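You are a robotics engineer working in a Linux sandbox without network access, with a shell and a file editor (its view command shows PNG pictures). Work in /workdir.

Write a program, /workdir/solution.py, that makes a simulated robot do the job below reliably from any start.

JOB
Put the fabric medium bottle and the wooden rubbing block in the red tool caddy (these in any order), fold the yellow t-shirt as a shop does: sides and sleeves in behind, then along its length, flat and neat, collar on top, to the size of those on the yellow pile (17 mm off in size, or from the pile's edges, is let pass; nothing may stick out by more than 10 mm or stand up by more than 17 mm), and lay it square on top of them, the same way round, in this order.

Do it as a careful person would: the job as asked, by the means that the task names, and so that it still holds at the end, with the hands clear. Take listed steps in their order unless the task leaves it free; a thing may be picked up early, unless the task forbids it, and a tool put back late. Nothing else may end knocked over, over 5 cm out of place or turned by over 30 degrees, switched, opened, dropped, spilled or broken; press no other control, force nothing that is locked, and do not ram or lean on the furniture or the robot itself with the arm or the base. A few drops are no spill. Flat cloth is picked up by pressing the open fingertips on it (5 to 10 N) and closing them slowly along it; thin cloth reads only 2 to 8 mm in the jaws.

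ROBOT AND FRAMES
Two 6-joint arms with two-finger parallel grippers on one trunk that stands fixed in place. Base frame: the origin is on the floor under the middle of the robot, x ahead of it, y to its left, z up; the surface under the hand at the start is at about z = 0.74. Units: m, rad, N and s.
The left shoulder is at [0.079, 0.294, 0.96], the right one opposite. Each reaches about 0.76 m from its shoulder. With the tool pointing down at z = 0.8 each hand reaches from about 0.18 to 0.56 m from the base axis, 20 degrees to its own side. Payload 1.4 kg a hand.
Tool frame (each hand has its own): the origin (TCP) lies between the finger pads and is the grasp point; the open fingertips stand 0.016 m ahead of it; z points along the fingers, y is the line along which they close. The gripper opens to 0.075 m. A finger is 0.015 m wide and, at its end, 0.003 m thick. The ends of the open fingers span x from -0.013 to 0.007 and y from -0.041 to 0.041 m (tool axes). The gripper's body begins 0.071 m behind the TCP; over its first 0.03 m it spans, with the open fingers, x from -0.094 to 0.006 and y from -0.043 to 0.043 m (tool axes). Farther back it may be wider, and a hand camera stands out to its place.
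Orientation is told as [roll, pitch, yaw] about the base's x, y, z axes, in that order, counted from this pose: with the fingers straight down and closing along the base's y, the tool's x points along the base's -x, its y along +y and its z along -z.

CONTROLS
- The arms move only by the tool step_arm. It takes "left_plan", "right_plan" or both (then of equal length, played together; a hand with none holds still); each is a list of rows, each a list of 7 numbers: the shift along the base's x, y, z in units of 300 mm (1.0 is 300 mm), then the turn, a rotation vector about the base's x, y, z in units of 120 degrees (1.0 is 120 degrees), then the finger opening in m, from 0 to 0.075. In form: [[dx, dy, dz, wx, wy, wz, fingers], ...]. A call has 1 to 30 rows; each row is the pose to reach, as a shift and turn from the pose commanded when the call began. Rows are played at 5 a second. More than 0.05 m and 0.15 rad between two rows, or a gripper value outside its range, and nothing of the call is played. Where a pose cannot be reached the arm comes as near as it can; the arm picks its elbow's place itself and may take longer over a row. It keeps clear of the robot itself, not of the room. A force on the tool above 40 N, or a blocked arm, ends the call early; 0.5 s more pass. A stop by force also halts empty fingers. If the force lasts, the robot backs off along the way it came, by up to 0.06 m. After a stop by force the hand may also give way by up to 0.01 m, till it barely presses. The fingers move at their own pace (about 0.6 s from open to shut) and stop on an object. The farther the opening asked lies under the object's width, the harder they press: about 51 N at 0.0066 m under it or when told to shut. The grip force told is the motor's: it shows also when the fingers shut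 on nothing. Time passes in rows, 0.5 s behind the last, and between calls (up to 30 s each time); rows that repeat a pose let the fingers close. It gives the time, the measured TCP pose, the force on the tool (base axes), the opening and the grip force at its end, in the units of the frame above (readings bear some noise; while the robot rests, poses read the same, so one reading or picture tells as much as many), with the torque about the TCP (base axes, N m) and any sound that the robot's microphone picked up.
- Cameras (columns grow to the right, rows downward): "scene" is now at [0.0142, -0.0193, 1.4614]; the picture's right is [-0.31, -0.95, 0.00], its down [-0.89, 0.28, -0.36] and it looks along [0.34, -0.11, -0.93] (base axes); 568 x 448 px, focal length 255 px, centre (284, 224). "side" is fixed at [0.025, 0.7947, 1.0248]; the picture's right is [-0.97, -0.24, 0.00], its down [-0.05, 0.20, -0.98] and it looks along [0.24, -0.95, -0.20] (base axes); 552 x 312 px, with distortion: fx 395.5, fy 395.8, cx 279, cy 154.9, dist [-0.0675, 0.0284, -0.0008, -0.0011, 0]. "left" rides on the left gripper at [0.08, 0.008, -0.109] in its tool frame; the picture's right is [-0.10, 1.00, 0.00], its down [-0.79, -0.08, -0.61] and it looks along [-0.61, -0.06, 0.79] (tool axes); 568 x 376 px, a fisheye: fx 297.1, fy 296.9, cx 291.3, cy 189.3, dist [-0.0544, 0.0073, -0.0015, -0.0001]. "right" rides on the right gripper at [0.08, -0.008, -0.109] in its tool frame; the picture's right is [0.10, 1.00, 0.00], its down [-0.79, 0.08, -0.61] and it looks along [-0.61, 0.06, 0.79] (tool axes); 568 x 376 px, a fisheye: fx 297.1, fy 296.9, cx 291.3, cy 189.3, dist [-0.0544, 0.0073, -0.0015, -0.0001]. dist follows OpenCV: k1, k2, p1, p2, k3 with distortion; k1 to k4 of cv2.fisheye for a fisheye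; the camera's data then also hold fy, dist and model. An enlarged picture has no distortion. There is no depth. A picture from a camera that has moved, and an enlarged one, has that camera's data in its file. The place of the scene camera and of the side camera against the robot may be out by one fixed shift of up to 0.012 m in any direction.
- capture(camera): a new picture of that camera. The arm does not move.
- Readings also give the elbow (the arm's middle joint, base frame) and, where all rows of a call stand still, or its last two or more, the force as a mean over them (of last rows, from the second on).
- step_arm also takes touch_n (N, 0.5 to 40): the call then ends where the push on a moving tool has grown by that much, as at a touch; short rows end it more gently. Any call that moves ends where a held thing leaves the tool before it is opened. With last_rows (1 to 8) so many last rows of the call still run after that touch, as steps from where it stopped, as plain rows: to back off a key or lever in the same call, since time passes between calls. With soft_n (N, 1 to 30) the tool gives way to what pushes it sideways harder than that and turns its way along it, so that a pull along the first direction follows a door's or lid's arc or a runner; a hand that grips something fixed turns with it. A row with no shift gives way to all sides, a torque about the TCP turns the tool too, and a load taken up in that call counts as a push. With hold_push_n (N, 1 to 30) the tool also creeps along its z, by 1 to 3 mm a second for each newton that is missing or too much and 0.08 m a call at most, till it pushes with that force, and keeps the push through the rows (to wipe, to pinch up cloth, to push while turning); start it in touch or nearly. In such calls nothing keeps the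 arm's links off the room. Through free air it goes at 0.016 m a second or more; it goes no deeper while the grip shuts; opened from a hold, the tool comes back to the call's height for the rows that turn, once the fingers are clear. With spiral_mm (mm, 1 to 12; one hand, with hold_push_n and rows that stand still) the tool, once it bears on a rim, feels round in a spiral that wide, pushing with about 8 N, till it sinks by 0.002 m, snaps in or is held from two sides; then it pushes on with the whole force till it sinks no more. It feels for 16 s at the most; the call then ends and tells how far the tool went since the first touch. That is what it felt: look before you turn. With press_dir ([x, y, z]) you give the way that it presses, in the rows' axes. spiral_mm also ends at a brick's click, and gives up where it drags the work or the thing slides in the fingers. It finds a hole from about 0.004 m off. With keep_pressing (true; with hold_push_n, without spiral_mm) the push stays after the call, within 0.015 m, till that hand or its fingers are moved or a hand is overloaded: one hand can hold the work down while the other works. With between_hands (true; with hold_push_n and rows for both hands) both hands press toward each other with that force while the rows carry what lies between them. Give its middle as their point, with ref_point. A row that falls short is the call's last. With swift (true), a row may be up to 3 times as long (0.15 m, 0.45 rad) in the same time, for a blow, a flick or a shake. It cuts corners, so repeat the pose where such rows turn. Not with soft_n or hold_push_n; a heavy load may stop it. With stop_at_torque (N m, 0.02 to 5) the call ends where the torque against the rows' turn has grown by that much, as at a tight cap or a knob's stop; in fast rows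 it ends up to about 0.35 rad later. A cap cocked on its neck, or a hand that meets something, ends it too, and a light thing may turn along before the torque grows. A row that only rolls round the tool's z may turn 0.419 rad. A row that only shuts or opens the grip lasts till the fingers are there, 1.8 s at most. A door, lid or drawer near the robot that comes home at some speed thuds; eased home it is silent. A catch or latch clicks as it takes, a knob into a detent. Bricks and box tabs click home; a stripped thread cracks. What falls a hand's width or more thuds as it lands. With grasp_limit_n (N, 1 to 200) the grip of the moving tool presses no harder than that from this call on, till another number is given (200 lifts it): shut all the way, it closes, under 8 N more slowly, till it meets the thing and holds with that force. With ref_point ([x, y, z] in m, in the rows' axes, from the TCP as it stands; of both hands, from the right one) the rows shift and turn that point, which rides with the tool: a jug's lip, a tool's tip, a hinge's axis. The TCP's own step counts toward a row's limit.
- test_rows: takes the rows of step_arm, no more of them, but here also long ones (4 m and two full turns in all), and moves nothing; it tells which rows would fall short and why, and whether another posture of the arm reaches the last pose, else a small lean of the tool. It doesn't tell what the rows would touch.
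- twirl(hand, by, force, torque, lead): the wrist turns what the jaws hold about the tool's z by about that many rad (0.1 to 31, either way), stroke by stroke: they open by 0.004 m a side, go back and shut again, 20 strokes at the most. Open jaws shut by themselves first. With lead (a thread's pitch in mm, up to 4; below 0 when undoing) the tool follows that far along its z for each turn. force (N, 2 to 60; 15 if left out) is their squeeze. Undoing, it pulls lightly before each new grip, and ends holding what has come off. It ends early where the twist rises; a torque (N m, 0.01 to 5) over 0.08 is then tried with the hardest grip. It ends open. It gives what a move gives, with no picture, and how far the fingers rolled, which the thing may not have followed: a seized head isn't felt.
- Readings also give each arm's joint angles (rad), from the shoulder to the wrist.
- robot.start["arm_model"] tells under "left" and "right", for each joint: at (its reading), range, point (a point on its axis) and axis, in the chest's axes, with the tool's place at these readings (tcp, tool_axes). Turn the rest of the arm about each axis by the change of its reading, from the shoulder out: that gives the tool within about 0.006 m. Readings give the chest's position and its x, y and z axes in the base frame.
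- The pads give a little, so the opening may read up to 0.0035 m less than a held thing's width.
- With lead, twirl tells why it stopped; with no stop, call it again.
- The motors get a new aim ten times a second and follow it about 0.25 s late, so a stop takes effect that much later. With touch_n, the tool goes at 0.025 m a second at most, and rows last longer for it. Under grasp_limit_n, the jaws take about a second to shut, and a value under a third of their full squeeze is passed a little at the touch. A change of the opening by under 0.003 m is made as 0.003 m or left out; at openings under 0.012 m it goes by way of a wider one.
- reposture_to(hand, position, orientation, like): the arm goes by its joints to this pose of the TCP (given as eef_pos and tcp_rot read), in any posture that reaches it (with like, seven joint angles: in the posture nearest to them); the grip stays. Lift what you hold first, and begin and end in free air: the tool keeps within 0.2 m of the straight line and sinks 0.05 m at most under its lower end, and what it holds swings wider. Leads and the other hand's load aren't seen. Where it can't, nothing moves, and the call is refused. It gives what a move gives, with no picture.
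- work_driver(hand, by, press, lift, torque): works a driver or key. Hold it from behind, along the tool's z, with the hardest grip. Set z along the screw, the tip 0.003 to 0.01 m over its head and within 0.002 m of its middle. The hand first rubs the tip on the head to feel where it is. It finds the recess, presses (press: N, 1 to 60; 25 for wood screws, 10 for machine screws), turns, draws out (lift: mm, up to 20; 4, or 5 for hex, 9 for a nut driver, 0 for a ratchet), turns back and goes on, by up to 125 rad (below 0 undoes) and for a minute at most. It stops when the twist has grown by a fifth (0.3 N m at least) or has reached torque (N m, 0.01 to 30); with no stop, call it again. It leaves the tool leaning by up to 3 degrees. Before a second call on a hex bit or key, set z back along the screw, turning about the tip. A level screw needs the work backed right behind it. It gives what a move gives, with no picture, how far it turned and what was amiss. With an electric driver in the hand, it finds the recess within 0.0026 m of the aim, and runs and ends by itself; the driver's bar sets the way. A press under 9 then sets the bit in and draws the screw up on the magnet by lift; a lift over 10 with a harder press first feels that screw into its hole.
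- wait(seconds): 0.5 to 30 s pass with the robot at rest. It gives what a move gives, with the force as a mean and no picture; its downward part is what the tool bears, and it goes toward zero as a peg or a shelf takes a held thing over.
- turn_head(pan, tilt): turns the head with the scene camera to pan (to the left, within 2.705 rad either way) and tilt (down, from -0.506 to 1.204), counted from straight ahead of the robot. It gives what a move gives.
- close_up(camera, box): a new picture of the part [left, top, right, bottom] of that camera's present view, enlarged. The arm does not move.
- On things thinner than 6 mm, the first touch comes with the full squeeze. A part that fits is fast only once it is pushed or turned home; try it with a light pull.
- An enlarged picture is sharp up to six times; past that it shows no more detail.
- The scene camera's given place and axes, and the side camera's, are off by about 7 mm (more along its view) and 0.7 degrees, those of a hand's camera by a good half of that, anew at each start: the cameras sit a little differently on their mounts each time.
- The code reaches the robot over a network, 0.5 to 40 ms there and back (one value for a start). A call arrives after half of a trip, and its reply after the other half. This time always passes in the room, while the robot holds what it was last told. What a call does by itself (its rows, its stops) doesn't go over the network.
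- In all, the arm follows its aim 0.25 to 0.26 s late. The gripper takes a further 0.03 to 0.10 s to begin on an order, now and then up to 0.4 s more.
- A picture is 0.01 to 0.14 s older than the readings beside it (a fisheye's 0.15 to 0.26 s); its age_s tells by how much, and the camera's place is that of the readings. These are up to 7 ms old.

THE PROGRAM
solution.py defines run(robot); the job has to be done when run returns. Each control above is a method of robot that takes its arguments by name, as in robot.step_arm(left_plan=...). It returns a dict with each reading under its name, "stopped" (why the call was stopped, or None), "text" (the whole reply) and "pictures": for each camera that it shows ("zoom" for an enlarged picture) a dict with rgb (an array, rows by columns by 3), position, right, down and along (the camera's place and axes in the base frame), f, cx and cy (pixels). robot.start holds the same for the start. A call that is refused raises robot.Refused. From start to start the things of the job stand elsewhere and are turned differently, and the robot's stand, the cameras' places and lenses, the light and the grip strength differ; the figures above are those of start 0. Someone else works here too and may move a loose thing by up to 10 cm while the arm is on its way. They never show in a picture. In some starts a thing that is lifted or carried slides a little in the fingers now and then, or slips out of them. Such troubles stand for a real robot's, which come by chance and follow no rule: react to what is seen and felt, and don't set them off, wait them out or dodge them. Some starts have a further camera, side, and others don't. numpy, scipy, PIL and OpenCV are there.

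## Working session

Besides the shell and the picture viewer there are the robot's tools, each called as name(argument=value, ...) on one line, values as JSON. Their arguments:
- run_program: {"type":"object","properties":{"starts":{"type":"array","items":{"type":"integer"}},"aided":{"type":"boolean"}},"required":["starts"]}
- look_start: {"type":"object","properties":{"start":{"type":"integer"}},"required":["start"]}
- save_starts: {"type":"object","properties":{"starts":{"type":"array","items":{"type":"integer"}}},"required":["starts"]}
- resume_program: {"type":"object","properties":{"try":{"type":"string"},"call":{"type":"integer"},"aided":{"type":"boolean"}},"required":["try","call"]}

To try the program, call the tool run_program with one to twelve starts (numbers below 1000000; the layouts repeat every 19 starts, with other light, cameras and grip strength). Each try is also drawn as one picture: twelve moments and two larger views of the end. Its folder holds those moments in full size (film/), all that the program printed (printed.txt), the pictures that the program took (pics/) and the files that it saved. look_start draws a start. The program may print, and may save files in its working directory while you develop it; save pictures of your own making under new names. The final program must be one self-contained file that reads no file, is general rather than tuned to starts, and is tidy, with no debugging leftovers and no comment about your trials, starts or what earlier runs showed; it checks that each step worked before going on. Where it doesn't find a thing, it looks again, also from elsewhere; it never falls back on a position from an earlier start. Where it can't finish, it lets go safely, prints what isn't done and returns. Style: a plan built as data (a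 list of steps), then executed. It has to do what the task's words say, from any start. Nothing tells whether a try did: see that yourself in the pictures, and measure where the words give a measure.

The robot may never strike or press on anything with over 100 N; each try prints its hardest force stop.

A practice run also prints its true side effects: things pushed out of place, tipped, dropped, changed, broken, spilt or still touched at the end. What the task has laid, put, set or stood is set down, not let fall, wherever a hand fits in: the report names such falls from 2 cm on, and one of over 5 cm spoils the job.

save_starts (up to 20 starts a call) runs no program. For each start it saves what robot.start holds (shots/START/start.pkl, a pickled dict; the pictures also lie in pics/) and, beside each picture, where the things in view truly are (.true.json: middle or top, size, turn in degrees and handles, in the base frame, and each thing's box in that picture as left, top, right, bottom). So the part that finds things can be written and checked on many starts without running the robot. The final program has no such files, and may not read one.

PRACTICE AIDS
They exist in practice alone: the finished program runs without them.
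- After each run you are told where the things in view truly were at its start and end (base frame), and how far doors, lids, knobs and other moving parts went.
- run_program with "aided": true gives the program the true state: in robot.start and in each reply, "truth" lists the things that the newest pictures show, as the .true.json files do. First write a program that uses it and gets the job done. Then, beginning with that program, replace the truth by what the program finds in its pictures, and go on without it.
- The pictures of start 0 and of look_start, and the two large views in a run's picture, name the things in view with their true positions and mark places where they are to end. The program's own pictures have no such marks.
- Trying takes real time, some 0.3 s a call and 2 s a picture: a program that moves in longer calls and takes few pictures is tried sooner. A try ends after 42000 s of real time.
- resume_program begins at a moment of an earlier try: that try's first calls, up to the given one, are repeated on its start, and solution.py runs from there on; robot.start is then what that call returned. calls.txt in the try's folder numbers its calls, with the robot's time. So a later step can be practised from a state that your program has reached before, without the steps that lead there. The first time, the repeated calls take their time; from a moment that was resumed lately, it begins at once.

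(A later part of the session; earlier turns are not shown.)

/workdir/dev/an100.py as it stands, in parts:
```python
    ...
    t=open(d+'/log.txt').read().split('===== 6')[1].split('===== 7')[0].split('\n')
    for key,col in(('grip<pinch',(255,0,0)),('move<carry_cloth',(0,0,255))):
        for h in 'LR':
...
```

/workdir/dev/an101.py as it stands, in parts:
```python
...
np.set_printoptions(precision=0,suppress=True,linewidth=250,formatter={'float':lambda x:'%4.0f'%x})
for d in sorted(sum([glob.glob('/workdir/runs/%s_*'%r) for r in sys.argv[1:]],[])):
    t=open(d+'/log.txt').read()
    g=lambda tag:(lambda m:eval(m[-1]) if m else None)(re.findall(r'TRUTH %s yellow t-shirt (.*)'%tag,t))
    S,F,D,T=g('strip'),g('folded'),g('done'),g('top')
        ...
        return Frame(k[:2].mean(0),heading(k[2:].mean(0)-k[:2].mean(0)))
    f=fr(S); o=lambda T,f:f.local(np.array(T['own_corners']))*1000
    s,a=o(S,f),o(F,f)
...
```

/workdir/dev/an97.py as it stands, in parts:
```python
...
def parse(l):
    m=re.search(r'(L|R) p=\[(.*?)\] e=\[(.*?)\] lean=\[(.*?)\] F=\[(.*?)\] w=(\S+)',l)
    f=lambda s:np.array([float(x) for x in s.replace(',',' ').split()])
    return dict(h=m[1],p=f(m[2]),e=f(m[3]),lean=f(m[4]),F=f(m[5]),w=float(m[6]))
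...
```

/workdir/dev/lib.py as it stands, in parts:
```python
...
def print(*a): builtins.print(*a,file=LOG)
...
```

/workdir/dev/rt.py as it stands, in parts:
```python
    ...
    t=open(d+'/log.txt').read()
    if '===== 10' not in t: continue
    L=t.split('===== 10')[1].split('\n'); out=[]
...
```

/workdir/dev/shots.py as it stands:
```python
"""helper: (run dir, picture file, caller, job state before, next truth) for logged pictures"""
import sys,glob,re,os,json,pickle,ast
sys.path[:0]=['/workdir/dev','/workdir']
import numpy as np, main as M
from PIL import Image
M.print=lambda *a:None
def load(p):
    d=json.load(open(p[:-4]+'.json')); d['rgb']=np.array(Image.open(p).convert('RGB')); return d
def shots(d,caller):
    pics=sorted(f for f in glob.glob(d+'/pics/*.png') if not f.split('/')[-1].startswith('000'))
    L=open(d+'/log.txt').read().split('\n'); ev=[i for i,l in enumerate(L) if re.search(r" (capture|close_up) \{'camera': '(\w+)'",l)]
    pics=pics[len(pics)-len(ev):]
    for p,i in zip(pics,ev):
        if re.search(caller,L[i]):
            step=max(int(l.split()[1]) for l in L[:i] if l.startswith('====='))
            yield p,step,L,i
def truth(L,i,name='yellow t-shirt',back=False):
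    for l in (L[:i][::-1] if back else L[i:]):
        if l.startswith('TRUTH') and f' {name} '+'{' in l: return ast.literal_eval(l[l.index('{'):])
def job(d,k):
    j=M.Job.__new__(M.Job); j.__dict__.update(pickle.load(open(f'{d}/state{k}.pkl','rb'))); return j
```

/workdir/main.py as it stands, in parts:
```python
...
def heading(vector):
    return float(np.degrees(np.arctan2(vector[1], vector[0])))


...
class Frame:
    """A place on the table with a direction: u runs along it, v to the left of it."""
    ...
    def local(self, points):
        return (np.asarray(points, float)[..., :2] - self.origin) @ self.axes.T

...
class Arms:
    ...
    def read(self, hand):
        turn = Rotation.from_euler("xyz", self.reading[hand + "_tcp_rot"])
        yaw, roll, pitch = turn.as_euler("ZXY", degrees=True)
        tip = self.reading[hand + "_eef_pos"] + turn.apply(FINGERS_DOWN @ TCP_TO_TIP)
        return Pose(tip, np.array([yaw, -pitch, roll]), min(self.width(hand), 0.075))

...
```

View /workdir/dev/t.png

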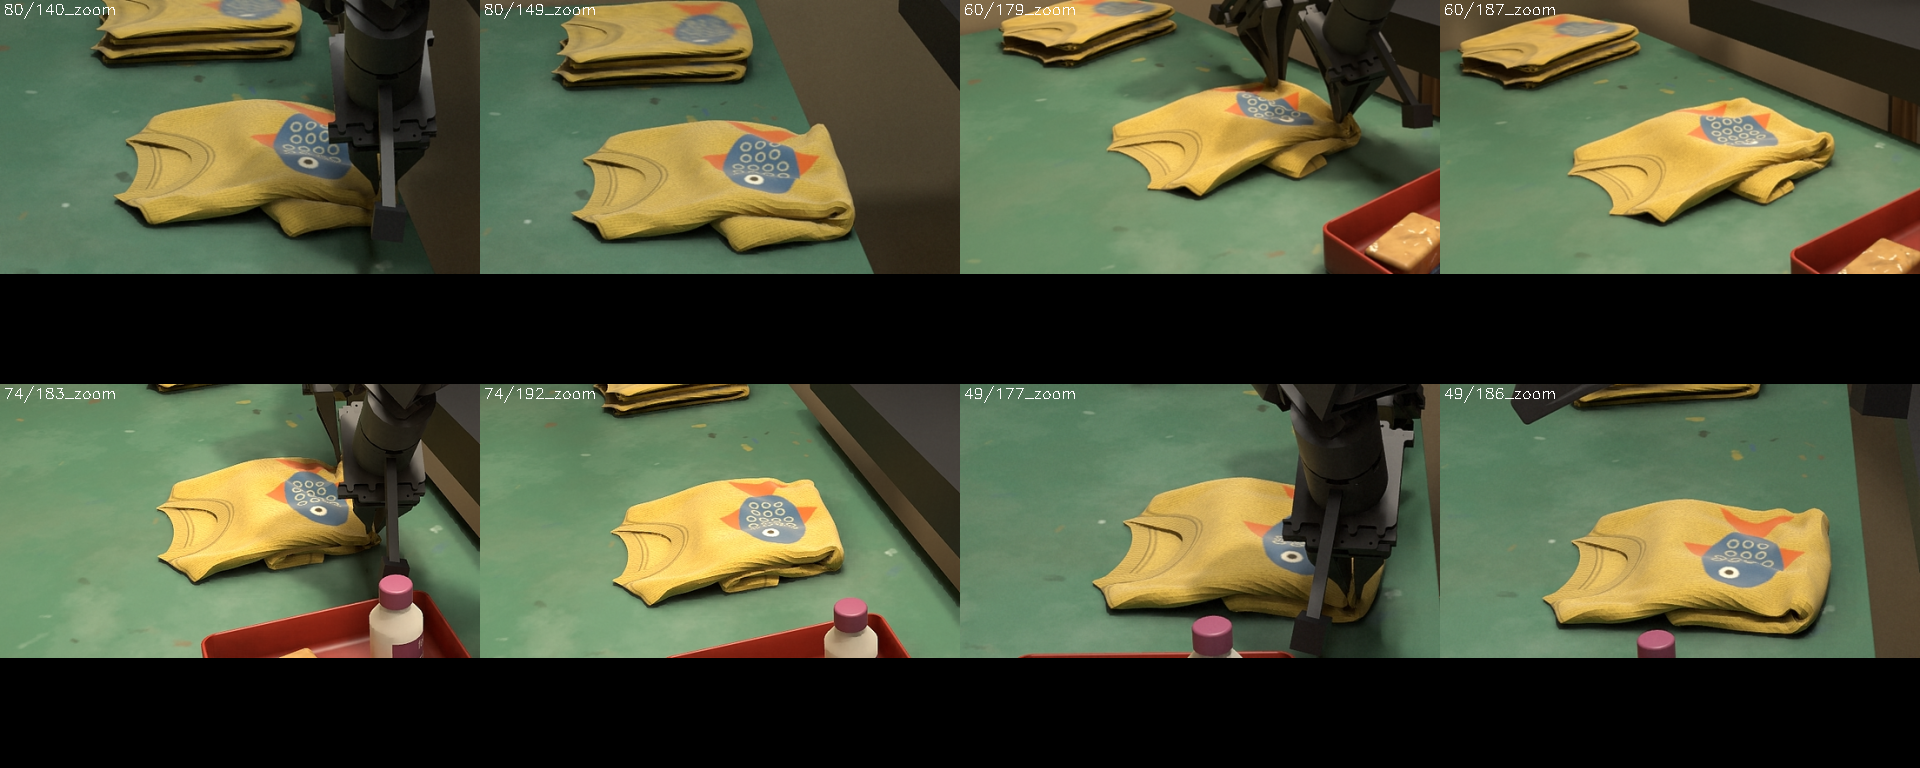

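```bash
cd /workdir/dev && diff <(sed -n '/the length$/,/ sliding$/p' src_036/f_fold.py) <(sed -n '/the length$/,/ sliding$/p' src_040/f_fold.py); diff <(sed -n '/onto the pile$/,/way back$/p' src_036/f_fold.py) <(sed -n '/onto the pile$/,/way back$/p' src_040/f_fold.py) | head -150
```

```text
3,6c3,7
< # How far the last fold lies from the collar's tips, and each pinch from the middle line.
< FOLD_FROM_COLLAR, PINCH_ASIDE = 0.225, 0.06
< # How the hands are held across the shirt, as (yaw, pitch): leaning apart, with their bodies side by side.
< CROSS_LEANS = {"left": (-98, 38), "right": (78, 36)}
---
> # How far the last fold lies from the collar's tips, and each pinch from the middle line. The left hand gathers
> # its ridge short of its aim, so the line of the pinches slants.
> FOLD_FROM_COLLAR, PINCH_ASIDE, FOLD_SLANT = 0.222, 0.06, 0.004
> # How the hands are held across the shirt, as (yaw, pitch) at two distances from the robot: leaning apart, side by side.
> CROSS_RANGE, CROSS_LEANS = (0.3, 0.5), {"left": [(-98, 38), (-88, 44)], "right": [(78, 36), (82, 36)]}
9,18c10,12
< RISING = [(-0.03, 0.065), (0.0, 0.1)]
< TUCKING = [(0.075, 0.1), (0.037, 0.06), (0.012, 0.03), (0.0, 0.018)]
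< FOLD_RANGE, FOLD_ADVANCE = (0.262, 0.525), 0.06
< 
< 
< def pinch_across(job, u, outline, least):
<     """Pinches the folded shirt near both its sides. Returns where in its frame each hand holds it."""
<     pinch(job, {hand: (job.shirt.at((u, side * PINCH_ASIDE)), *CROSS_LEANS[hand]) for hand, side in SIDES.items()},
<           outline, least=least, along=raised(job.shirt.axes[0], 0.0))
<     return {hand: job.shirt.local(job.arms.measured(hand).tip) for hand in HANDS}
---
> RISING = [(-0.03, 0.07), (0.0, 0.11)]
> TUCKING = [(0.085, 0.11), (0.042, 0.066), (0.014, 0.032), (0.0, 0.018)]
> NEAREST_FOLD, FOLD_TRAVEL, FOLD_ADVANCE = 0.262, 0.275, (0.03, 0.08)
23c17,32
<     return Pose(raised(point, z), np.array([*CROSS_LEANS[hand], SIDES[hand] * tilt]), 0.0)
---
>     yaw, pitch = (np.interp(point[0], CROSS_RANGE, angles) for angles in zip(*CROSS_LEANS[hand]))
>     return Pose(raised(point, z), np.array([yaw, pitch, SIDES[hand] * tilt]), 0.0)
> 
> 
> def pressing_lean(job, hand, point):
>     """The (yaw, pitch) for pressing on the shirt at a point, with room left in the wrist to level the fingertips."""
>     pose = held_pose(hand, point, CLOTH_Z + 0.005)
>     return (job.arms.posture(hand, pose, PINCH_CHANGES[:500], rolls=(-4, 4), slack=0.012) or pose).lean[:2]
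> 
> 
> def pinch_across(job, u, outline, least, skew, slant=0.0):
>     """Pinches the folded shirt near both its sides. Returns where in its frame each hand holds it."""
>     points = {hand: job.shirt.at((u + side * slant, side * PINCH_ASIDE)) for hand, side in SIDES.items()}
>     pinch(job, {hand: (point, *pressing_lean(job, hand, point)) for hand, point in points.items()},
>           outline, least, raised(job.shirt.axes[0], 0.0), skew)
>     return {hand: job.shirt.local(job.arms.measured(hand).tip) for hand in HANDS}
29,31c38,40
<     print("width", width, job.shirt, job.marks)
<     held = pinch_across(job, -FOLD_FROM_COLLAR, outline, FOUR_PLIES)
<     print("held", held)
---
>     print("width", width, job.shirt, job.marks)  # DEV
>     held = pinch_across(job, -FOLD_FROM_COLLAR, outline, FOUR_PLIES, skew=0.0015, slant=FOLD_SLANT)
>     print("held", held)  # DEV
33,35c42,44
<     nearest = max(FOLD_RANGE[0], job.table_edge - 0.005) - fold.origin[0]
<     farthest = np.clip(FOLD_RANGE[1] - fold.origin[0], 0.0, FOLD_ADVANCE)
<     way = [(0.0, 0.03)] + [(max(farthest + u, 0.0), height) for u, height in RISING] + [(nearest + u, height) for u, height in TUCKING]
---
>     nearest = max(NEAREST_FOLD, job.table_edge + 0.02) - fold.origin[0]
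>     farthest = np.clip(nearest + FOLD_TRAVEL, *FOLD_ADVANCE)
>     way = [(0.0, 0.03)] + [(farthest + u, height) for u, height in RISING] + [(nearest + u, height) for u, height in TUCKING]
38c47
<     job.hook("top")
---
>     job.hook("top")  # DEV
41c50
<     job.hook("folded")
---
>     job.hook("folded")  # DEV
4,8c4,9
< FOLD_PINCH, FOLD_OVERRUN = 0.026, 0.02
< # The way of the held fold as (distance short of its end, height over the pile, tilt of the hands), in stretches. The
< # first runs so high that the shirt's ends climb the pile's edge without pushing it along; the others steer the collar.
< DRAWING = [[(0.21, 0.045, 15), (0.17, 0.068, 15), (0.085, 0.068, 15), (0.05, 0.055, 5)], [(0.022, 0.035, 0)], [(0.0, 0.016, 0)]]
< MOST_STEER = 6.0
---
> FOLD_PINCH, FOLD_OVERRUN = 0.026, 0.03
> # The way of the held fold as (distance short of its end, height over the pile, tilt of the hands): first so high that
> # the shirt's ends climb the pile's edge, then down. It goes higher still if they take the pile along.
> CLIMBING = [(0.19, 0.078, 15), (0.145, 0.078, 15), (0.1, 0.075, 15), (0.055, 0.058, 5)]
> LANDING = [(0.022, 0.035, 0), (0.0, 0.016, 0)]
> MORE_LIFT, MOST_LIFT, MOST_STEER = 0.025, 0.05, 6.0
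17,19c18,20
< def near_end(job):
<     """The edges of the pile's near end, which stay in view while the shirt is drawn on, in the pile's frame."""
<     edges = chart(pile_view(job), box_round(job.pile.origin, 0.16), PILE_Z - 0.007)
---
> def near_end(job, view):
>     """The edges of the pile's near end and print, which stay in view while the shirt is drawn on, in the pile's frame."""
>     edges = chart(view, box_round(job.pile.origin, 0.16), PILE_Z - 0.007)
21c22
<     return outline[(outline[:, 0] < -0.075) & (abs(outline[:, 1]) < 0.11)]
---
>     return outline[(outline[:, 0] < -0.06) & (abs(outline[:, 1]) < 0.11)]
24,25c25,26
< def collar_aside(job, pile_end, short):
<     """Looks where the pile is now, and returns how far to the left of its place on it the held shirt's collar is."""
---
> def follow_pile(job, pile_end):
>     """Looks whether the pile's near end is where it was. If it is not, notes where the pile is and returns True."""
27,28c28,69
<     fit = fit_outline(view, job.pile, pile_end, least=60)
<     job.set_pile(fit[0] if fit else job.pile, PILE_Z)
---
>     gaps, _ = cKDTree(near_end(job, view)[:, :2]).query(pile_end[abs(pile_end[:, 3]) > 0.7, :2])
>     fit = np.mean(gaps < 0.004) < 0.35 and fit_outline(view, job.pile, pile_end, least=60)
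>     print("LAY still", np.mean(gaps < 0.004), len(gaps), fit)  # DEV
>     if fit:
>         job.set_pile(fit[0], PILE_Z)
>     return bool(fit)
> 
> 
> def fold_row(job, held, pile, short, height, tilt=0, steer=0.0):
>     """The poses in which the hands hold the fold over a pile."""
>     fold = Frame(pile.at((FOLD_OVERRUN - job.packet_length / 2 + short, 0)), pile.angle + steer)
>     middle = (held["left"][0] + held["right"][0]) / 2
>     return {hand: held_pose(hand, fold.at(held[hand] + (-middle, 0.002 * side)), PILE_Z + height, tilt) for hand, side in SIDES.items()}
> 
> 
> def carry_fold(job, *rows):
>     carry_cloth(job, {hand: [row[hand] for row in rows] for hand in HANDS}, 0.02)
> 
> 
> def climb_pile(job, held, pile_end):
>     """Draws the held shirt up the pile's edge. A pile that comes along is slid back under the hands."""
>     place, lift = job.pile, 0.0
>     carry_fold(job, *({hand: held_pose(hand, job.shirt.at(held[hand]), z, tilt) for hand in HANDS}
>                       for z, tilt in ((CLOTH_Z + 0.035, 0), (PILE_Z + CLIMBING[0][1], 15))))
>     for short, height, tilt in CLIMBING:
>         for _ in range(3):
>             carry_fold(job, fold_row(job, held, job.pile, short, height + lift, tilt))
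>             job.hook("climb")  # DEV
>             if not follow_pile(job, pile_end):
>                 break
>             lift = min(lift + MORE_LIFT, MOST_LIFT)
>             if misplacement(job.pile, place) > 0.8:
>                 rows = [fold_row(job, held, pile, min(short, 0.13), 0.02) for pile in (job.pile, place)]
>                 carry_fold(job, rows[0])
>                 press_along(job, rows, PILE_PRESS / 2)
>                 job.set_pile(place, PILE_Z)
>                 carry_fold(job, fold_row(job, held, place, short + 0.04, height + lift, tilt))
>                 follow_pile(job, pile_end)
> 
> 
> def collar_miss(job, short):
>     """How far from its place over the pile the collar of the held shirt is, along the pile and to its left."""
30,32c71,73
<     collar = find_neck(view, goal.shifted((0.012, 0)), PILE_Z + 0.012)
<     print("LAY", job.pile, collar is not None and goal.local(collar))
<     return 0.0 if collar is None else goal.local(collar)[1]
---
>     collar = find_neck(pile_view(job), goal.shifted((0.012, 0)), PILE_Z + 0.012)
>     print("LAY", job.pile, collar is not None and goal.local(collar))  # DEV
>     return np.zeros(2) if collar is None else goal.local(collar)
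37,50c78,88
<     length, pile_end = job.packet_length, near_end(job)
<     held = pinch_across(job, FOLD_PINCH - length, np.vstack([job.packet_edges, job.pile.place(PILE_OUTLINE)]), BOTH_PLIES)
<     print("held", held)
<     ways, steer = {hand: [held_pose(hand, job.shirt.at(held[hand]), CLOTH_Z + 0.035)] for hand in HANDS}, 0.0
<     for stretch in DRAWING:
<         for short, height, tilt in stretch:
<             fold = Frame(job.pile.at((FOLD_OVERRUN - length / 2 + short, 0)), job.pile.angle + steer)
<             for hand, side in SIDES.items():
<                 ways[hand].append(held_pose(hand, fold.at((0, held[hand][1] + 0.002 * side)), PILE_Z + height, tilt))
<         carry_cloth(job, ways, 0.02)
<         ways = {hand: [] for hand in HANDS}
<         steer = np.clip(steer - 0.8 * np.degrees(collar_aside(job, pile_end, short) / length), -MOST_STEER, MOST_STEER)
<         print("LAY steer", steer)
<         job.hook("over")
---
>     length, pile_end = job.packet_length, near_end(job, pile_view(job))
>     held = pinch_across(job, FOLD_PINCH - length, np.vstack([job.packet_edges, job.pile.place(PILE_OUTLINE)]), BOTH_PLIES, skew=0.004)
>     print("held", held)  # DEV
>     climb_pile(job, held, pile_end)
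>     steer = 0.0
>     for (last, _, _), (short, height, tilt) in zip([CLIMBING[-1], *LANDING], LANDING):
>         beyond, aside = collar_miss(job, last)
>         steer = np.clip(steer - 0.8 * np.degrees(aside / length), -MOST_STEER, MOST_STEER)
>         print("LAY steer", steer)  # DEV
>         carry_fold(job, fold_row(job, held, job.pile, short or np.clip(-beyond / 2, -0.005, 0.01), height, tilt, steer))
>         job.hook("over")  # DEV
53c91
<     job.hook("done")
---
>     job.hook("done")  # DEV
```

```bash
cd /workdir/dev && sed -n 277,288p ../src/f_fold.py; python3 hk.py 040 80,60,74,49,66 strip,done s 4 480
```

```text
def pinch_across(job, u, outline, least, skew, slant=0.0):
    """Pinches the folded shirt near both its sides. Returns where in its frame each hand holds it."""
    points = {hand: job.shirt.at((u + side * slant, side * PINCH_ASIDE)) for hand, side in SIDES.items()}
    pinch(job, {hand: (point, *pressing_lean(job, hand, point)) for hand, point in points.items()},
          outline, least, raised(job.shirt.axes[0], 0.0), skew)
    return {hand: job.shirt.local(job.arms.measured(hand).tip) for hand in HANDS}


def fold_length(job):
    """Lifts the middle of the shirt and lays the collar half over the hem half, whose end is left curled under."""
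```

View /workdir/dev/t.png

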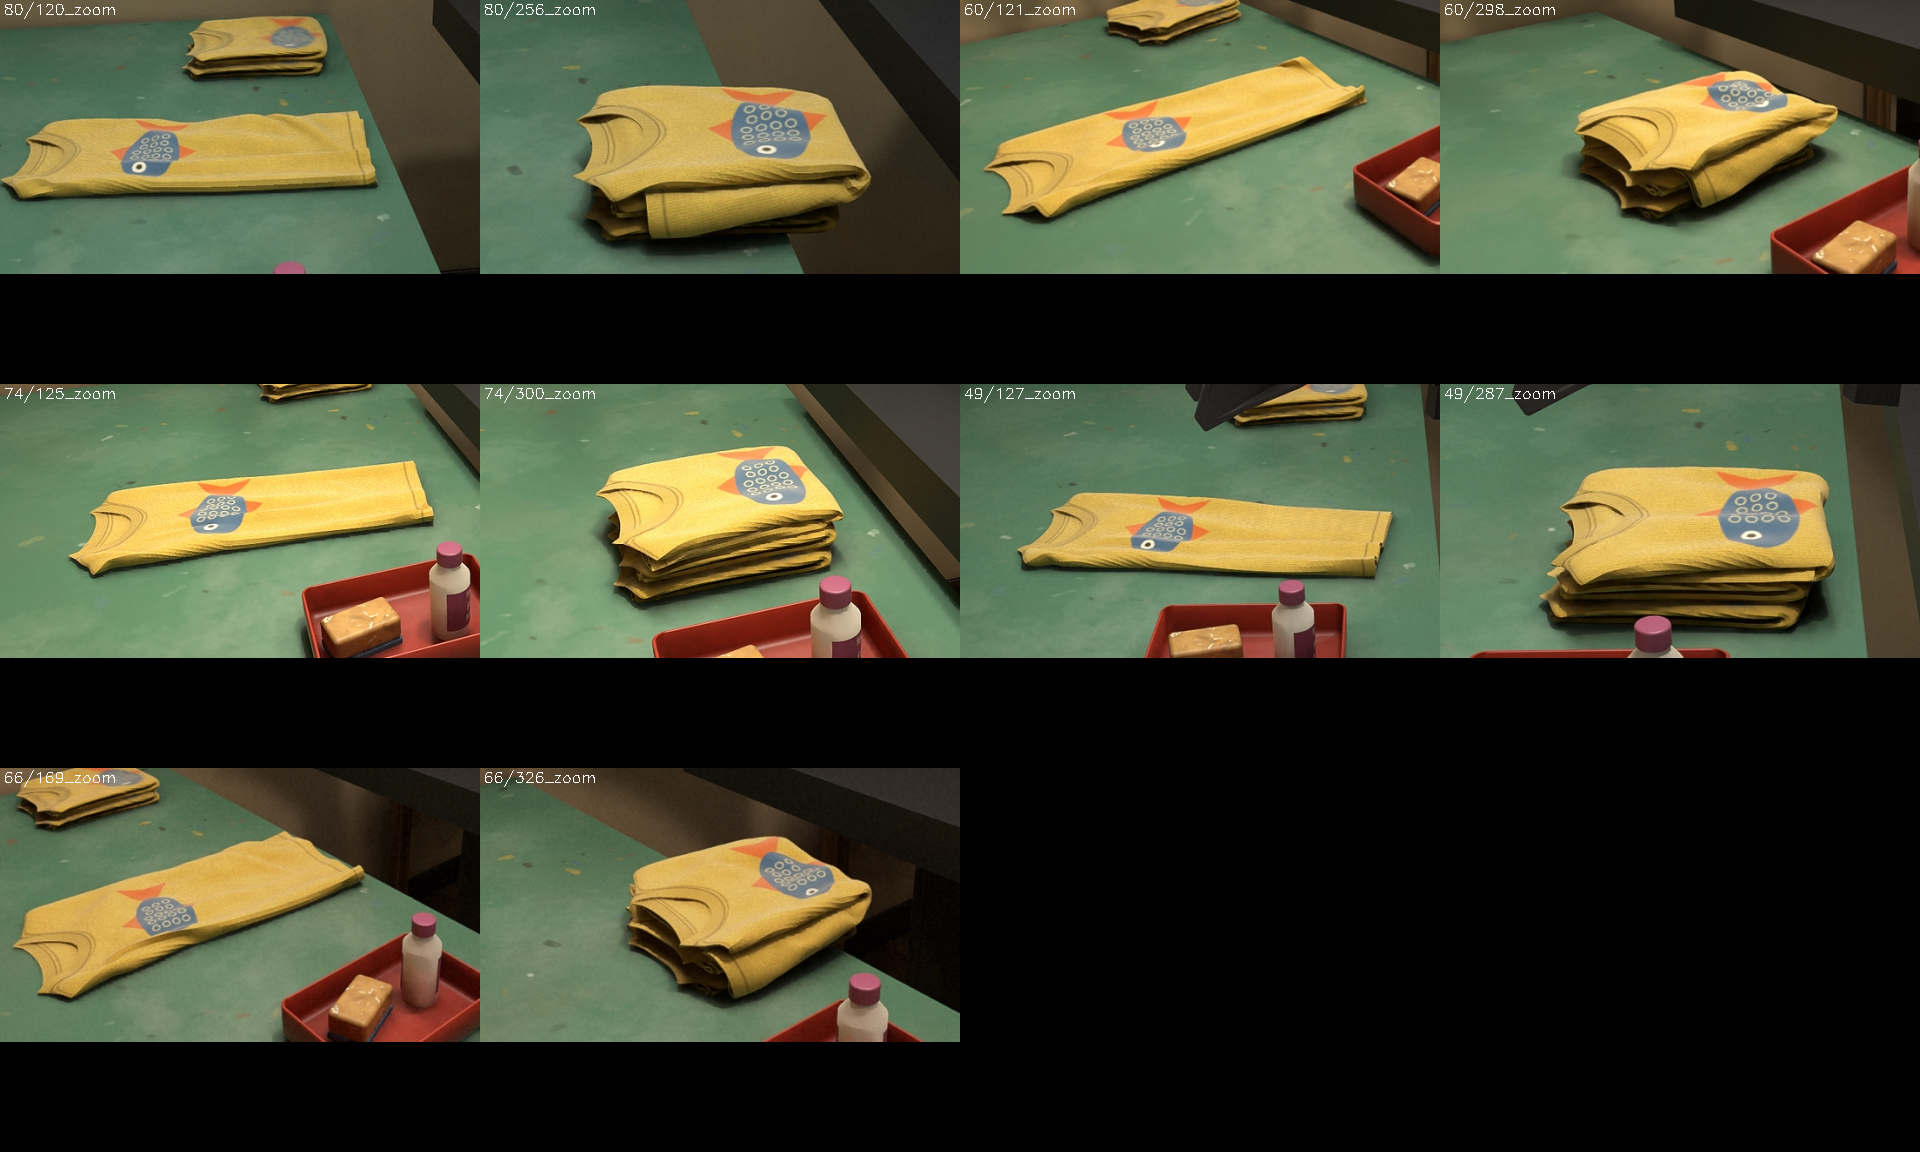

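```bash
cd /workdir/dev && cat > an102.py <<'E'
from shots import *
from main import Frame,heading
from builtins import print
def parse(l):
    m=re.search(r'(L|R) p=\[(.*?)\] e=\[(.*?)\] lean=\[(.*?)\] F=\[(.*?)\] w=(\S+)',l)
    f=lambda s:np.array([float(x) for x in s.replace(',',' ').split()])
    return dict(h=m[1],p=f(m[2]),e=f(m[3]),lean=f(m[4]),F=f(m[5]),w=float(m[6]))
def last(L,key):
    g=[parse(l) for l in L if key in l and ' p=' in l]
    return [x for x in g if x['h']=='L'][-1],[x for x in g if x['h']=='R'][-1]
print('run      hemW shW | stage: (crease-top angle, hem mean v shift, hem spread change)   | pinch1 du yawL yawR wL wR | pinch2 line-top yawL yawR wL wR | steer')
for d in sorted(sum([glob.glob('/workdir/runs/%s_*'%r) for r in sys.argv[1:]],[])):
    t=open(d+'/log.txt').read()
    g=lambda tag:(lambda m:eval(m[-1]) if m else None)(re.findall(r'TRUTH %s yellow t-shirt (.*)'%tag,t))
    S=g('strip')
    if not g('done'): continue
    def K(T):
        k=np.array(T['corners'])[:,:2]; k=k[np.argsort(k[:,0])]
        return k[:2][np.argsort(k[:2,1])],k[2:][np.argsort(k[2:,1])]
    n,f=K(S); mid=np.vstack([n,f]).mean(0); fs=Frame(mid,heading(f.mean(0)-n.mean(0)))
    v0=fs.local(np.array(S['own_corners']))[:2,1]; nk=fs.local(S['neck']); nka=heading(nk)
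    line=d[14:].replace('start','').ljust(7)+' %3.0f %3.0f |'%(1e3*np.linalg.norm(n[1]-n[0]),1e3*np.linalg.norm(f[1]-f[0])); fr={}
    for tag in('folded','pushed','done'):
        T=g(tag); n,f=K(T); F=fr[tag]=Frame(n.mean(0),heading(np.array(T['neck'][:2])-n.mean(0))-nka)
        v=F.local(np.array(T['own_corners']))[:2,1]-v0
        line+=' %s %5.1f %4.0f %4.0f'%(tag[0],heading(n[1]-n[0])-90-F.angle,1e3*v.mean(),1e3*(v[0]-v[1]))
    L6=t.split('===== 6')[1].split('===== 7')[0].split('\n'); L9=t.split('===== 9')[1].split('===== 10')[0].split('\n')
    for L,a in((L6,fs.angle),(L9,fr['pushed'].angle)):
        l,r=last(L,'grip<pinch')
        line+=' | %5.1f %3.0f %3.0f %3.1f %3.1f'%(heading(l['p']-r['p'])-90-a,l['lean'][0]+90-a,r['lean'][0]-90-a,l['w']*1e3,r['w']*1e3)
    line+=' | '+' '.join('%.1f'%float(l.split()[-1]) for l in L9 if l.startswith('LAY steer'))
    print(line)
E
python3 an102.py 035 036 037 038 039 040
```

```text
run      hemW shW | stage: (crease-top angle, hem mean v shift, hem spread change)   | pinch1 du yawL yawR wL wR | pinch2 line-top yawL yawR wL wR | steer
035_10  166 147 | f   8.2   -1    5 p   8.5   -1    4 d   0.3  -27   29 |  -0.1  -2  -6 4.8 3.9 |  -4.3  -8 -12 4.2 4.2 | 
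035_12  168 151 | f  13.1   15    1 p  13.1   16   -0 d  13.3   16   34 |   0.1  -1  -5 7.1 3.9 |  -1.0  -4  -8 6.8 2.6 | 
035_18  188 167 | f   7.5    4   11 p   7.7    3   12 d   4.6   -5   24 |  -0.2  -5  -9 7.2 7.2 |  -3.0  -7 -10 8.2 3.1 | 
035_2   168 175 | f   5.4    8    2 p   6.8   10    1 d -16.0  -56    7 |  -0.3  10  -6 5.5 4.8 |  -1.7  11 -11 2.9 6.4 | 
035_4   172 168 | f  13.2   31   20 p  10.7   30   20 d   8.6    4   79 |   0.2   9  -6 7.0 4.6 |  -1.5  -2 -11 6.8 4.6 | 
036_10  167 174 | f   1.7   11   -2 p   1.7   10   -4 d   2.4   -6   13 |   0.6  -3  -7 5.1 3.6 |  -3.7 -10 -13 6.0 5.1 | -0.6 0.2 0.4
036_28  166 160 | f   1.4   -1  -14 p   2.7   -0  -16 d  -2.0  -21   11 |   0.4   8  -7 7.0 6.1 |  -3.2   0 -10 4.7 7.8 | -0.2 0.4 1.2
036_40  175 159 | f   3.7  -18    2 p   3.8  -19    3 d  -2.0  -36   12 |   0.5  -1  -5 5.8 6.4 |  -0.6   2 -14 7.3 6.8 | -5.0 -6.0 -6.0
036_7   178 161 | f   3.3   -3   -5 p   3.9   -3   -4 d  -2.6   -7   -1 |  -1.1  -4  -8 6.1 4.4 |  -4.5   2 -14 7.3 7.0 | 2.3 4.4 5.4
037_12  192 185 | f  -1.3   -2    8 p  -1.0   -2    7 d  -0.5    8   27 |  -2.0  -4  -7 7.1 6.6 |  -4.9  -1 -11 6.0 6.0 | 0.6 0.6 1.2
037_40  198 187 | f   1.8    2    6 p   3.0    0    9 d  -1.9  -18    7 |  -1.4  -3  -7 4.6 6.2 |  -1.2  12 -16 7.6 4.6 | -3.0 -4.0 -3.0
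037_9   188 163 | f  -1.7    1    7 p  -1.0    1    5 d   0.2   -4   19 |   0.3   1  -8 7.2 4.8 |   0.3   1  -9 8.4 6.0 | 1.2 2.8 3.6
038_12  201 172 | f   6.3   18   -4 p   3.4   17  -18 d   4.9   40   -2 |  -0.8  -6  -9 7.8 6.5 |   5.0  -5  -9 5.8 7.7 | -1.2 -2.3
038_17  193 185 | f   2.6  -10  -20 p   3.0  -10  -27 d -31.9  -65   12 |   1.2  -3  -6 7.2 5.4 |   0.0  -3  -4 8.6 7.4 | 0.0 0.0
038_40  164 190 | f   4.6   -8   -4 p   4.6   -7  -13 d   6.0    9    9 |   0.9  12  -4 3.6 7.6 |  12.7  28  -6 5.0 8.0 | 2.9 4.2
038_9   187 178 | f   4.1   -8  -14 p   4.2  -10  -22 d   1.2   25   30 |  -1.0   1  -8 8.0 7.2 |  -1.7  -5  -9 7.4 6.2 | 0.4 0.2
039_47  183 171 | f   7.6   20   27 p   9.4   18   24 d   9.4   30   43 |  -0.6   8  -1 6.3 6.9 |  -1.1   6  -4 6.3 5.6 | 0.2 -0.0
039_52  178 167 | f   0.4    5    3 p   1.5    8   -9 d   3.8   -3    7 |  -2.2   6  -3 6.9 3.0 |  -0.3  20  -2 6.6 7.3 | -0.6 1.0
039_55  184 200 | f   2.8    6    2 p   4.3    7   -6 d   3.9   18   11 |  -0.3   6  -3 6.6 7.0 |   4.3   9   0 7.0 6.2 | 0.4 1.2
039_57  177 177 | f  10.9   16   12 p  11.0   15    8 d  10.5   54   18 |  -1.9   6  -3 4.8 6.1 |   5.2   7  -2 6.1 5.8 | 1.2 2.8
039_59  175 184 | f   5.5   15   14 p   4.6   13    6 d   2.8   28   31 |  -0.5   8  -2 4.7 7.1 |   1.9   7  -9 6.5 6.5 | -1.0 -1.2
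039_61  176 175 | f   6.3   10   -1 p   7.7    8  -10 d   7.7   27    4 |  -0.4   5  -4 6.7 6.7 |   0.4  10  -0 5.9 5.0 | 0.0 5.4
040_49  168 187 | f   0.6  -20   -3 p   3.0  -23  -13 d  -3.2  -22   14 |  -4.4   6  -4 4.5 4.0 |  -3.1   6  -4 6.7 6.5 | -0.6 -1.4
040_60  177 190 | f   3.7   10  -13 p   4.8   10  -23 d   7.1   17    5 |  -6.7   5  -5 5.9 7.1 |  -0.1   3  -6 6.2 6.8 | 0.6 0.8
040_66  203 198 | f  -2.5   -4   17 p  -0.1   -1   15 d   4.6   34   43 |  -6.8  10  -5 4.8 6.1 |   2.8   6  -4 4.0 5.0 | 2.0 4.7
040_74  160 193 | f  -1.1    6   23 p  -1.0    3   21 d   0.0    7   36 |  -3.8   6  -3 5.6 6.1 |   1.6   1  -8 5.2 8.3 | 3.9 6.0
040_80  185 176 | f   6.4   -6    8 p   7.7   -6    2 d   6.9   25   36 |  -5.2  13  -3 6.7 5.1 |   2.8   9  -1 5.1 6.2 | 2.9 3.9
```

```bash
cd /workdir/runs && for s in 49 60 66 74 80; do python3 - <<E
import re
t=open('040_start$s/log.txt').read().split('===== ')[1:]
o=[];last=0;lt=0
for p in t:
    m=re.findall(r't=([\d.]+) rt=(\d+)',p)
    if m: o.append('%s:%dm/%ds'%(p.split()[0],(int(m[-1][1])-last)/60,float(m[-1][0])-lt)); last=int(m[-1][1]); lt=float(m[-1][0])
print($s,' '.join(o),'total',last//60)
E
done; tail -5 040_start80/printed.txt; cat ../src/e_job.py
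```

```text
49 0:1m/17s 1:2m/29s 2:1m/24s 3:7m/15s 4:8m/11s 5:9m/28s 6:11m/48s 7:8m/27s 8:1m/24s 9:16m/44s 10:6m/83s total 74
60 0:0m/16s 1:1m/26s 2:2m/22s 3:9m/16s 4:8m/13s 5:8m/30s 6:15m/56s 7:6m/25s 8:2m/38s 9:12m/36s 10:7m/78s total 75
66 0:0m/15s 1:1m/27s 2:3m/60s 3:6m/12s 4:6m/10s 5:9m/29s 6:11m/43s 7:6m/24s 8:2m/38s 9:11m/37s 10:8m/84s total 69
74 0:0m/16s 1:1m/27s 2:1m/25s 3:9m/16s 4:7m/11s 5:8m/27s 6:13m/57s 7:6m/25s 8:1m/22s 9:18m/49s 10:7m/104s total 77
80 0:0m/16s 1:1m/25s 2:1m/24s 3:11m/18s 4:7m/14s 5:8m/30s 6:7m/31s 7:5m/26s 8:1m/21s 9:14m/44s 10:7m/83s total 68

# ---------------------------------------------------------------- the job

class Job:
    """The robot, and what is known of the table."""

    def __init__(self, robot):
        self.robot = robot
        self.arms = Arms(robot)
        self.overview = None
        self.scene_error = np.zeros(6)
        self.camera_shifts = {hand: [] for hand in HANDS}
        self.table_edge = None
        self.shirt = None
        self.marks = None
        self.packet_length = None
        self.packet_edges = None
        self.pile = None
        self.pile_top = None
        self.pile_home = None
        self.caddy = None
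        self.things = {}

    def scene_view(self, picture):
        view = View(picture)
        return view.moved(self.scene_error, view.position)

    def look_round(self):
        self.overview = self.scene_view(self.robot.capture(camera="scene")["pictures"]["scene"])
        return self.overview

    def look(self, box):
        """An enlarged scene picture of a box on the table."""
        corners = [(x, y, z) for x in box[:2] for y in box[2:] for z in (TABLE_Z, TABLE_Z + 0.1)]
        pixels = np.clip(self.overview.project(corners), 0, self.overview.light.shape[::-1]).astype(int)
        reply = self.robot.close_up(camera="scene", box=[*pixels.min(0).tolist(), *pixels.max(0).tolist()])
        return self.scene_view(reply["pictures"]["zoom"])

    def sight(self, hand, outline):
        """Learns where a hand truly is from how its camera sees a known outline. Returns its view if it does."""
        view, pose = View(self.robot.capture(camera=hand)["pictures"][hand]), self.arms.read(hand)
        axes, shifts = attitude(pose.lean), self.camera_shifts[hand]
        if pose.opening > 0.04 and self.arms.aim[hand].opening > 0.04 and pose.tip[2] > CLOTH_Z + 0.04:
            fingertips = pose.tip + [(0.01, side * (pose.opening / 2 + 0.0015), 0) for side in (1, -1)] @ axes.T
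            shift = camera_shift(view, fingertips)
            shifts += [] if shift is None else [shift @ axes]
        view.position = view.position + axes @ np.median(shifts or [np.zeros(3)], 0)
        return self.arms.calibrate(hand, view, outline)

    def approach(self, goals):
        """Brings the hands in from above and from the left, which takes up the play in the joints alike each time."""
        self.arms.move({hand: [goal.shifted(raised(0.028 * unit(heading(goal.tip - SHOULDERS[hand]) + 90), 0.02)), goal]
                        for hand, goal in goals.items()})

    def home_in(self, goals, outline):
        """Brings the hands to their goals, looks, and returns how far each trails its command."""
        self.approach(goals)
        for hand in goals:
            self.sight(hand, outline)
        return {hand: self.arms.measured(hand).tip - self.arms.aim[hand].tip for hand in goals}

    def avoid(self, name, points, top):
        box = box_round(points, 0.0)
        self.arms.obstacles[name] = ((box[0], box[2], 0.0), (box[1], box[3], top))

    def set_pile(self, frame, top):
        self.pile, self.pile_top = frame, top
        self.avoid("pile", frame.at(CORNERS * [FOLDED_LENGTH, FOLDED_WIDTH]), top)


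def shirt_box(frame):
    return box_round(frame.place(SHIRT_OUTLINE), 0.03)


def see_print(job, near, z):
    """Looks for the print on top of the pile, first near a point, then all over the table. Also returns the view."""
    for _ in range(3):
        box = box_round(near, 0.19)
        view = job.look(box)
        for oval in find_prints(view, box, z):
            if not is_shirts_print(job, oval) and np.linalg.norm(oval.origin - near) < 0.12:
                return oval, view
        ovals = find_prints(job.look(TABLE_AREA), TABLE_AREA, z)
        near = next((oval.at(-PRINT_ON_PILE) for oval in ovals if not is_shirts_print(job, oval)), near)
    raise Trouble("the pile is not in view")


def is_shirts_print(job, oval):
    return job.shirt and np.linalg.norm(job.shirt.local(oval.origin) - [PRINT_ON_SHIRT, PRINT_FROM_COLLAR], axis=1).min() < 0.08


def see_pile(job, near):
    """The frame of the top shirt of the pile: the origin in its middle, u toward the collar."""
    oval, view = see_print(job, near, PILE_Z)
    guess = oval.shifted(-PRINT_ON_PILE)
    return (fit_outline(view, guess, PILE_OUTLINE) or [guess])[0]


def survey(job):
    """Finds the shirt, the pile and the table's edge, and brings the cameras and the hands to agree."""
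    arms = job.arms
    arms.park(rise=0.0)
    for pan, tilt in ((-0.15, 1.0), (-0.3, 1.1), (0.0, 0.9)):
        job.robot.turn_head(pan=pan, tilt=tilt)
        guess = guess_shirt(job.look_round())
        view = guess and job.look(shirt_box(guess))
        fit = guess and fit_outline(view, guess, SHIRT_OUTLINE, tilt=0.02)
        if fit:
            break
    else:
        raise Trouble("no flat t-shirt in view")
    shirt, job.scene_error = fit
    outline = chart(view.moved(job.scene_error, view.position), shirt_box(shirt), CLOTH_Z)
    arms.move({"left": [Pose(raised(shirt.at((0.1, 0.15)), 0.88), (-30, 0, 0), 0.045)],
               "right": [Pose(raised(shirt.at((0.28, -0.13)), 0.88), (0, 20, 0), 0.045)]})
    for hand in HANDS:
        job.sight(hand, outline)
    common = np.mean([arms.offset(hand, arms.aim[hand]) for hand in HANDS], 0) @ LEVEL
    job.scene_error[:3] -= common
    job.shirt = Frame(shirt.origin - common[:2], shirt.angle)
    for hand in HANDS:
        arms.correct(hand, -common)
    arms.park(rise=0.0)

    view = job.look_round()
    green = view.patches(view.colour("table"), TABLE_AREA, [TABLE_Z], 0.01, cell=0.002)[0]
    job.table_edge = np.percentile(green[:, 0], 0.2)
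    arms.obstacles["wall"] = ((-1, -2, 0), (2, green[:, 1].min() + 0.008, 2))
    others = [patch.mean(0) for patch in cloth_patches(view, TABLE_AREA, [PILE_Z], 0.02, cell=0.003)
              if np.linalg.norm(patch.mean(0) - job.shirt.at(SHIRT_MIDDLE)) > 0.2]
    job.pile_home = see_pile(job, (others or [job.shirt.origin])[0])
    job.set_pile(job.pile_home, PILE_Z)


# ---------------------------------------------------------------- the caddy

@dataclass(frozen=True)
class Thing:
    """Something to be put away. `place` and `set_yaws` are in the caddy's frame."""
    name: str
    find: object
    size: tuple
    height: float
    grip_height: float
    opening: float
    place: tuple
    set_yaws: tuple


BOTTLE = Thing("bottle", find_bottle, (0.04, 0.04), 0.1, 0.046, 0.075, (-0.05, 0.008), (-10, -30, 10))
BLOCK = Thing("block", find_block, (0.07, 0.042), 0.034, 0.026, 0.064, (0.032, -0.003), (12, 24, 36))
CARRY_HEIGHT, CADDY_FLOOR = 0.072, 0.004
CADDY_VIEWPOINT = (-0.05, -0.15)


def in_caddy(job, frame):
    return job.caddy.outside(CADDY_SIZE, frame.origin) < -0.015


def look_for(job, thing):
    """Looks for a thing and the caddy, first where they are kept, then all over the table."""
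    middle = job.shirt.at(SHIRT_MIDDLE)
    for box in ((job.table_edge - 0.01, middle[0] + 0.17, middle[1] + 0.08, middle[1] + 0.52),
                (job.table_edge - 0.01, middle[0] + 0.35, middle[1] - 0.3, middle[1] + 0.6)):
        view = job.look(box)
        job.caddy = find_caddy(view, box) or job.caddy
        job.things = {other: other.find(view, box) for other in (BOTTLE, BLOCK)}
        if job.things[thing] and job.caddy:
            job.avoid("caddy", job.caddy.at(CORNERS * CADDY_SIZE), TABLE_Z + CADDY_HEIGHT)
            return job.things[thing]
    return None


def finger_room(job, thing, grip):
    """The least gap from the open fingers, set round `grip`, to the caddy's walls, the robot and the other thing."""
    fingers = grip.at([(0, side * (thing.opening / 2 + 0.003)) for side in (1, -1)])
    others = [frame.outside(other.size, fingers) for other, frame in job.things.items() if frame and other is not thing]
    return np.min([abs(job.caddy.outside(CADDY_SIZE, fingers)), fingers[:, 0] - PLATFORM[1][0] - 0.01, *others])


def roomiest(job, thing, grip):
    """The grip, shifted sideways so that a finger beside a neighbour goes down the middle of the gap."""
    play = (thing.opening - thing.size[1]) / 2
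    return grip.shifted((0, max(np.linspace(-0.005, 0.005, 11), key=lambda aside: min(
        finger_room(job, thing, grip.shifted((0, aside))), play - abs(aside)))))


def hold_pose(thing, point, floor, lean):
    return Pose(raised(point, TABLE_Z + floor + thing.grip_height) + attitude(lean) @ TCP_TO_TIP, lean, thing.opening)


def grips(job, thing, frame):
    """The left hand's poses for taking a thing and for setting it in the caddy, with one pitch for both; or None."""
    azimuth, floor = heading(frame.origin - SHOULDERS["left"][:2]), CADDY_FLOOR * in_caddy(job, frame)
    if thing is BOTTLE:
        yaws = sorted(0.7 * azimuth + np.array(sorted(range(-80, 81, 10), key=abs)),
                      key=lambda yaw: -min(finger_room(job, thing, Frame(frame.origin, yaw)), 0.025))
    else:
        yaws = [(frame.angle - azimuth + 70) % 180 + azimuth - 70]
    for roll, yaw, pitch, set_yaw in itertools.product((0, -10, 10, -20, 20), yaws, sorted(range(-36, 40, 2), key=abs), thing.set_yaws):
        poses = (hold_pose(thing, roomiest(job, thing, Frame(frame.origin, yaw)).origin, floor, (yaw, pitch, roll)),
                 hold_pose(thing, job.caddy.at(thing.place), CADDY_FLOOR, (job.caddy.angle + set_yaw, pitch, 0)))
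        if all(job.arms.allows("left", pose.tip, pose.lean)[0] for pose in poses):
            return poses
    return None


def left_hand_view(job):
    return job.sight("left", job.shirt.place(SHIRT_OUTLINE))


def hover_over(job, thing, frame):
    """Brings the left hand over a thing, following it if it has been moved. Returns the grips for it, or None."""
    for _ in range(3):
        poses = grips(job, thing, frame)
        if poses is None:
            break
        job.arms.move({"left": [replace(poses[0], tip=raised(poses[0].tip, max(TABLE_Z + thing.height + 0.03, 0.825)))]})
        view = left_hand_view(job)
        seen = thing.find(view, box_round(frame.origin, 0.15)) if view and not in_caddy(job, frame) else frame
        if seen is None or np.linalg.norm(seen.origin - frame.origin) < 0.025:
            return seen and grips(job, thing, seen)
        frame = seen
    return None


def holds(job, thing):
    return abs(job.arms.width("left") - thing.size[1]) < 0.011


def pick_up(job, thing, take):
    """Lowers the open fingers round a thing, a little to one side if a finger lands on something, and lifts it."""
    arms = job.arms
    arms.move({"left": [replace(take, tip=raised(take.tip, arms.aim["left"].tip[2]))]}, 0.03)
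    for aside in (0.0, -0.004, 0.004, -0.008):
        above = take.shifted(raised(aside * unit(take.lean[0] + 90), thing.height - thing.grip_height + 0.034))
        arms.move({"left": [above]}, 0.03)
        for _ in range(2):
            arms.settle({"left": above}, keep=LEVEL)
        arms.lower(["left"], take.tip[2] + arms.aim["left"].tip[2] - arms.measured("left").tip[2], 12, near=0.006)
        if arms.measured("left").tip[2] < take.tip[2] + 0.009:
            arms.grip(["left"], 0.0, grasp_limit_n=35)
            return holds(job, thing) and arms.move({"left": [take.shifted(CARRY_HEIGHT * UP).opened(0.0)]}, 0.03)
        arms.play([{"left": arms.aim["left"].shifted(0.02 * UP)}])
    return False


def set_in_caddy(job, thing, put):
    """Looks at the caddy from beside it, then lowers what the left hand holds onto its floor."""
    arms = job.arms
    above = put.shifted(CARRY_HEIGHT * UP).opened(0.0)
    if not arms.move({"left": [replace(above, tip=raised(job.caddy.at(CADDY_VIEWPOINT), above.tip[2]))]}, 0.03):
        return
    view = left_hand_view(job)
    seen = view and find_caddy(view, box_round(job.caddy.origin, 0.25))
    caddy = seen if seen and np.linalg.norm(seen.origin - job.caddy.origin) > 0.04 else job.caddy
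    above = above.shifted(raised(caddy.at(thing.place) - job.caddy.at(thing.place), 0.0))
    if not arms.move({"left": [above.shifted(raised(-0.1 * caddy.axes[1], 0.0)), above]}, 0.03):
        return
    for _ in range(2):
        arms.settle({"left": above})
        arms.lower(["left"], arms.aim["left"].tip[2] - CARRY_HEIGHT - 0.012, 6)
        if arms.measured("left").tip[2] < put.tip[2] + 0.024 or not holds(job, thing):
            return
        inward = caddy.at(np.multiply(thing.place, (0.6, 0))) - caddy.at(thing.place)
        arms.play([{"left": above}, {"left": (above := above.shifted(raised(inward, 0.0)))}], pace=0.03)


def set_down_and_clear(job, hand, thing):
    """Lowers whatever the hand still holds until it is borne, opens the fingers and parks the hand."""
    arms = job.arms
    lowest = TABLE_Z + thing.grip_height - 0.024
    if holds(job, thing) and arms.measured(hand).tip[2] > lowest + 0.036:
        arms.lower([hand], lowest, 6, near=0.036)
    arms.grip([hand], max(0.056, arms.aim[hand].opening), grasp_limit_n=200)
    arms.park([hand], rise=max(0.88 - arms.aim[hand].tip[2], 0.0))


def put_in_caddy(job, thing):
    """Sets a thing in the caddy. One that slips out of the fingers is picked up again, even if it fell in."""
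    slipped = False
    for _ in range(7):
        frame = look_for(job, thing)
        if frame is None:
            continue
        if in_caddy(job, frame) and not slipped:
            job.avoid(thing.name, frame.at(CORNERS * 0.024), TABLE_Z + thing.height + CADDY_FLOOR)
            return
        poses, slipped = hover_over(job, thing, frame), False
        if poses and pick_up(job, thing, poses[0]):
            set_in_caddy(job, thing, poses[1])
            slipped = not holds(job, thing)
        set_down_and_clear(job, "left", thing)
    raise Trouble(f"the {thing.name} is not in the caddy")
```

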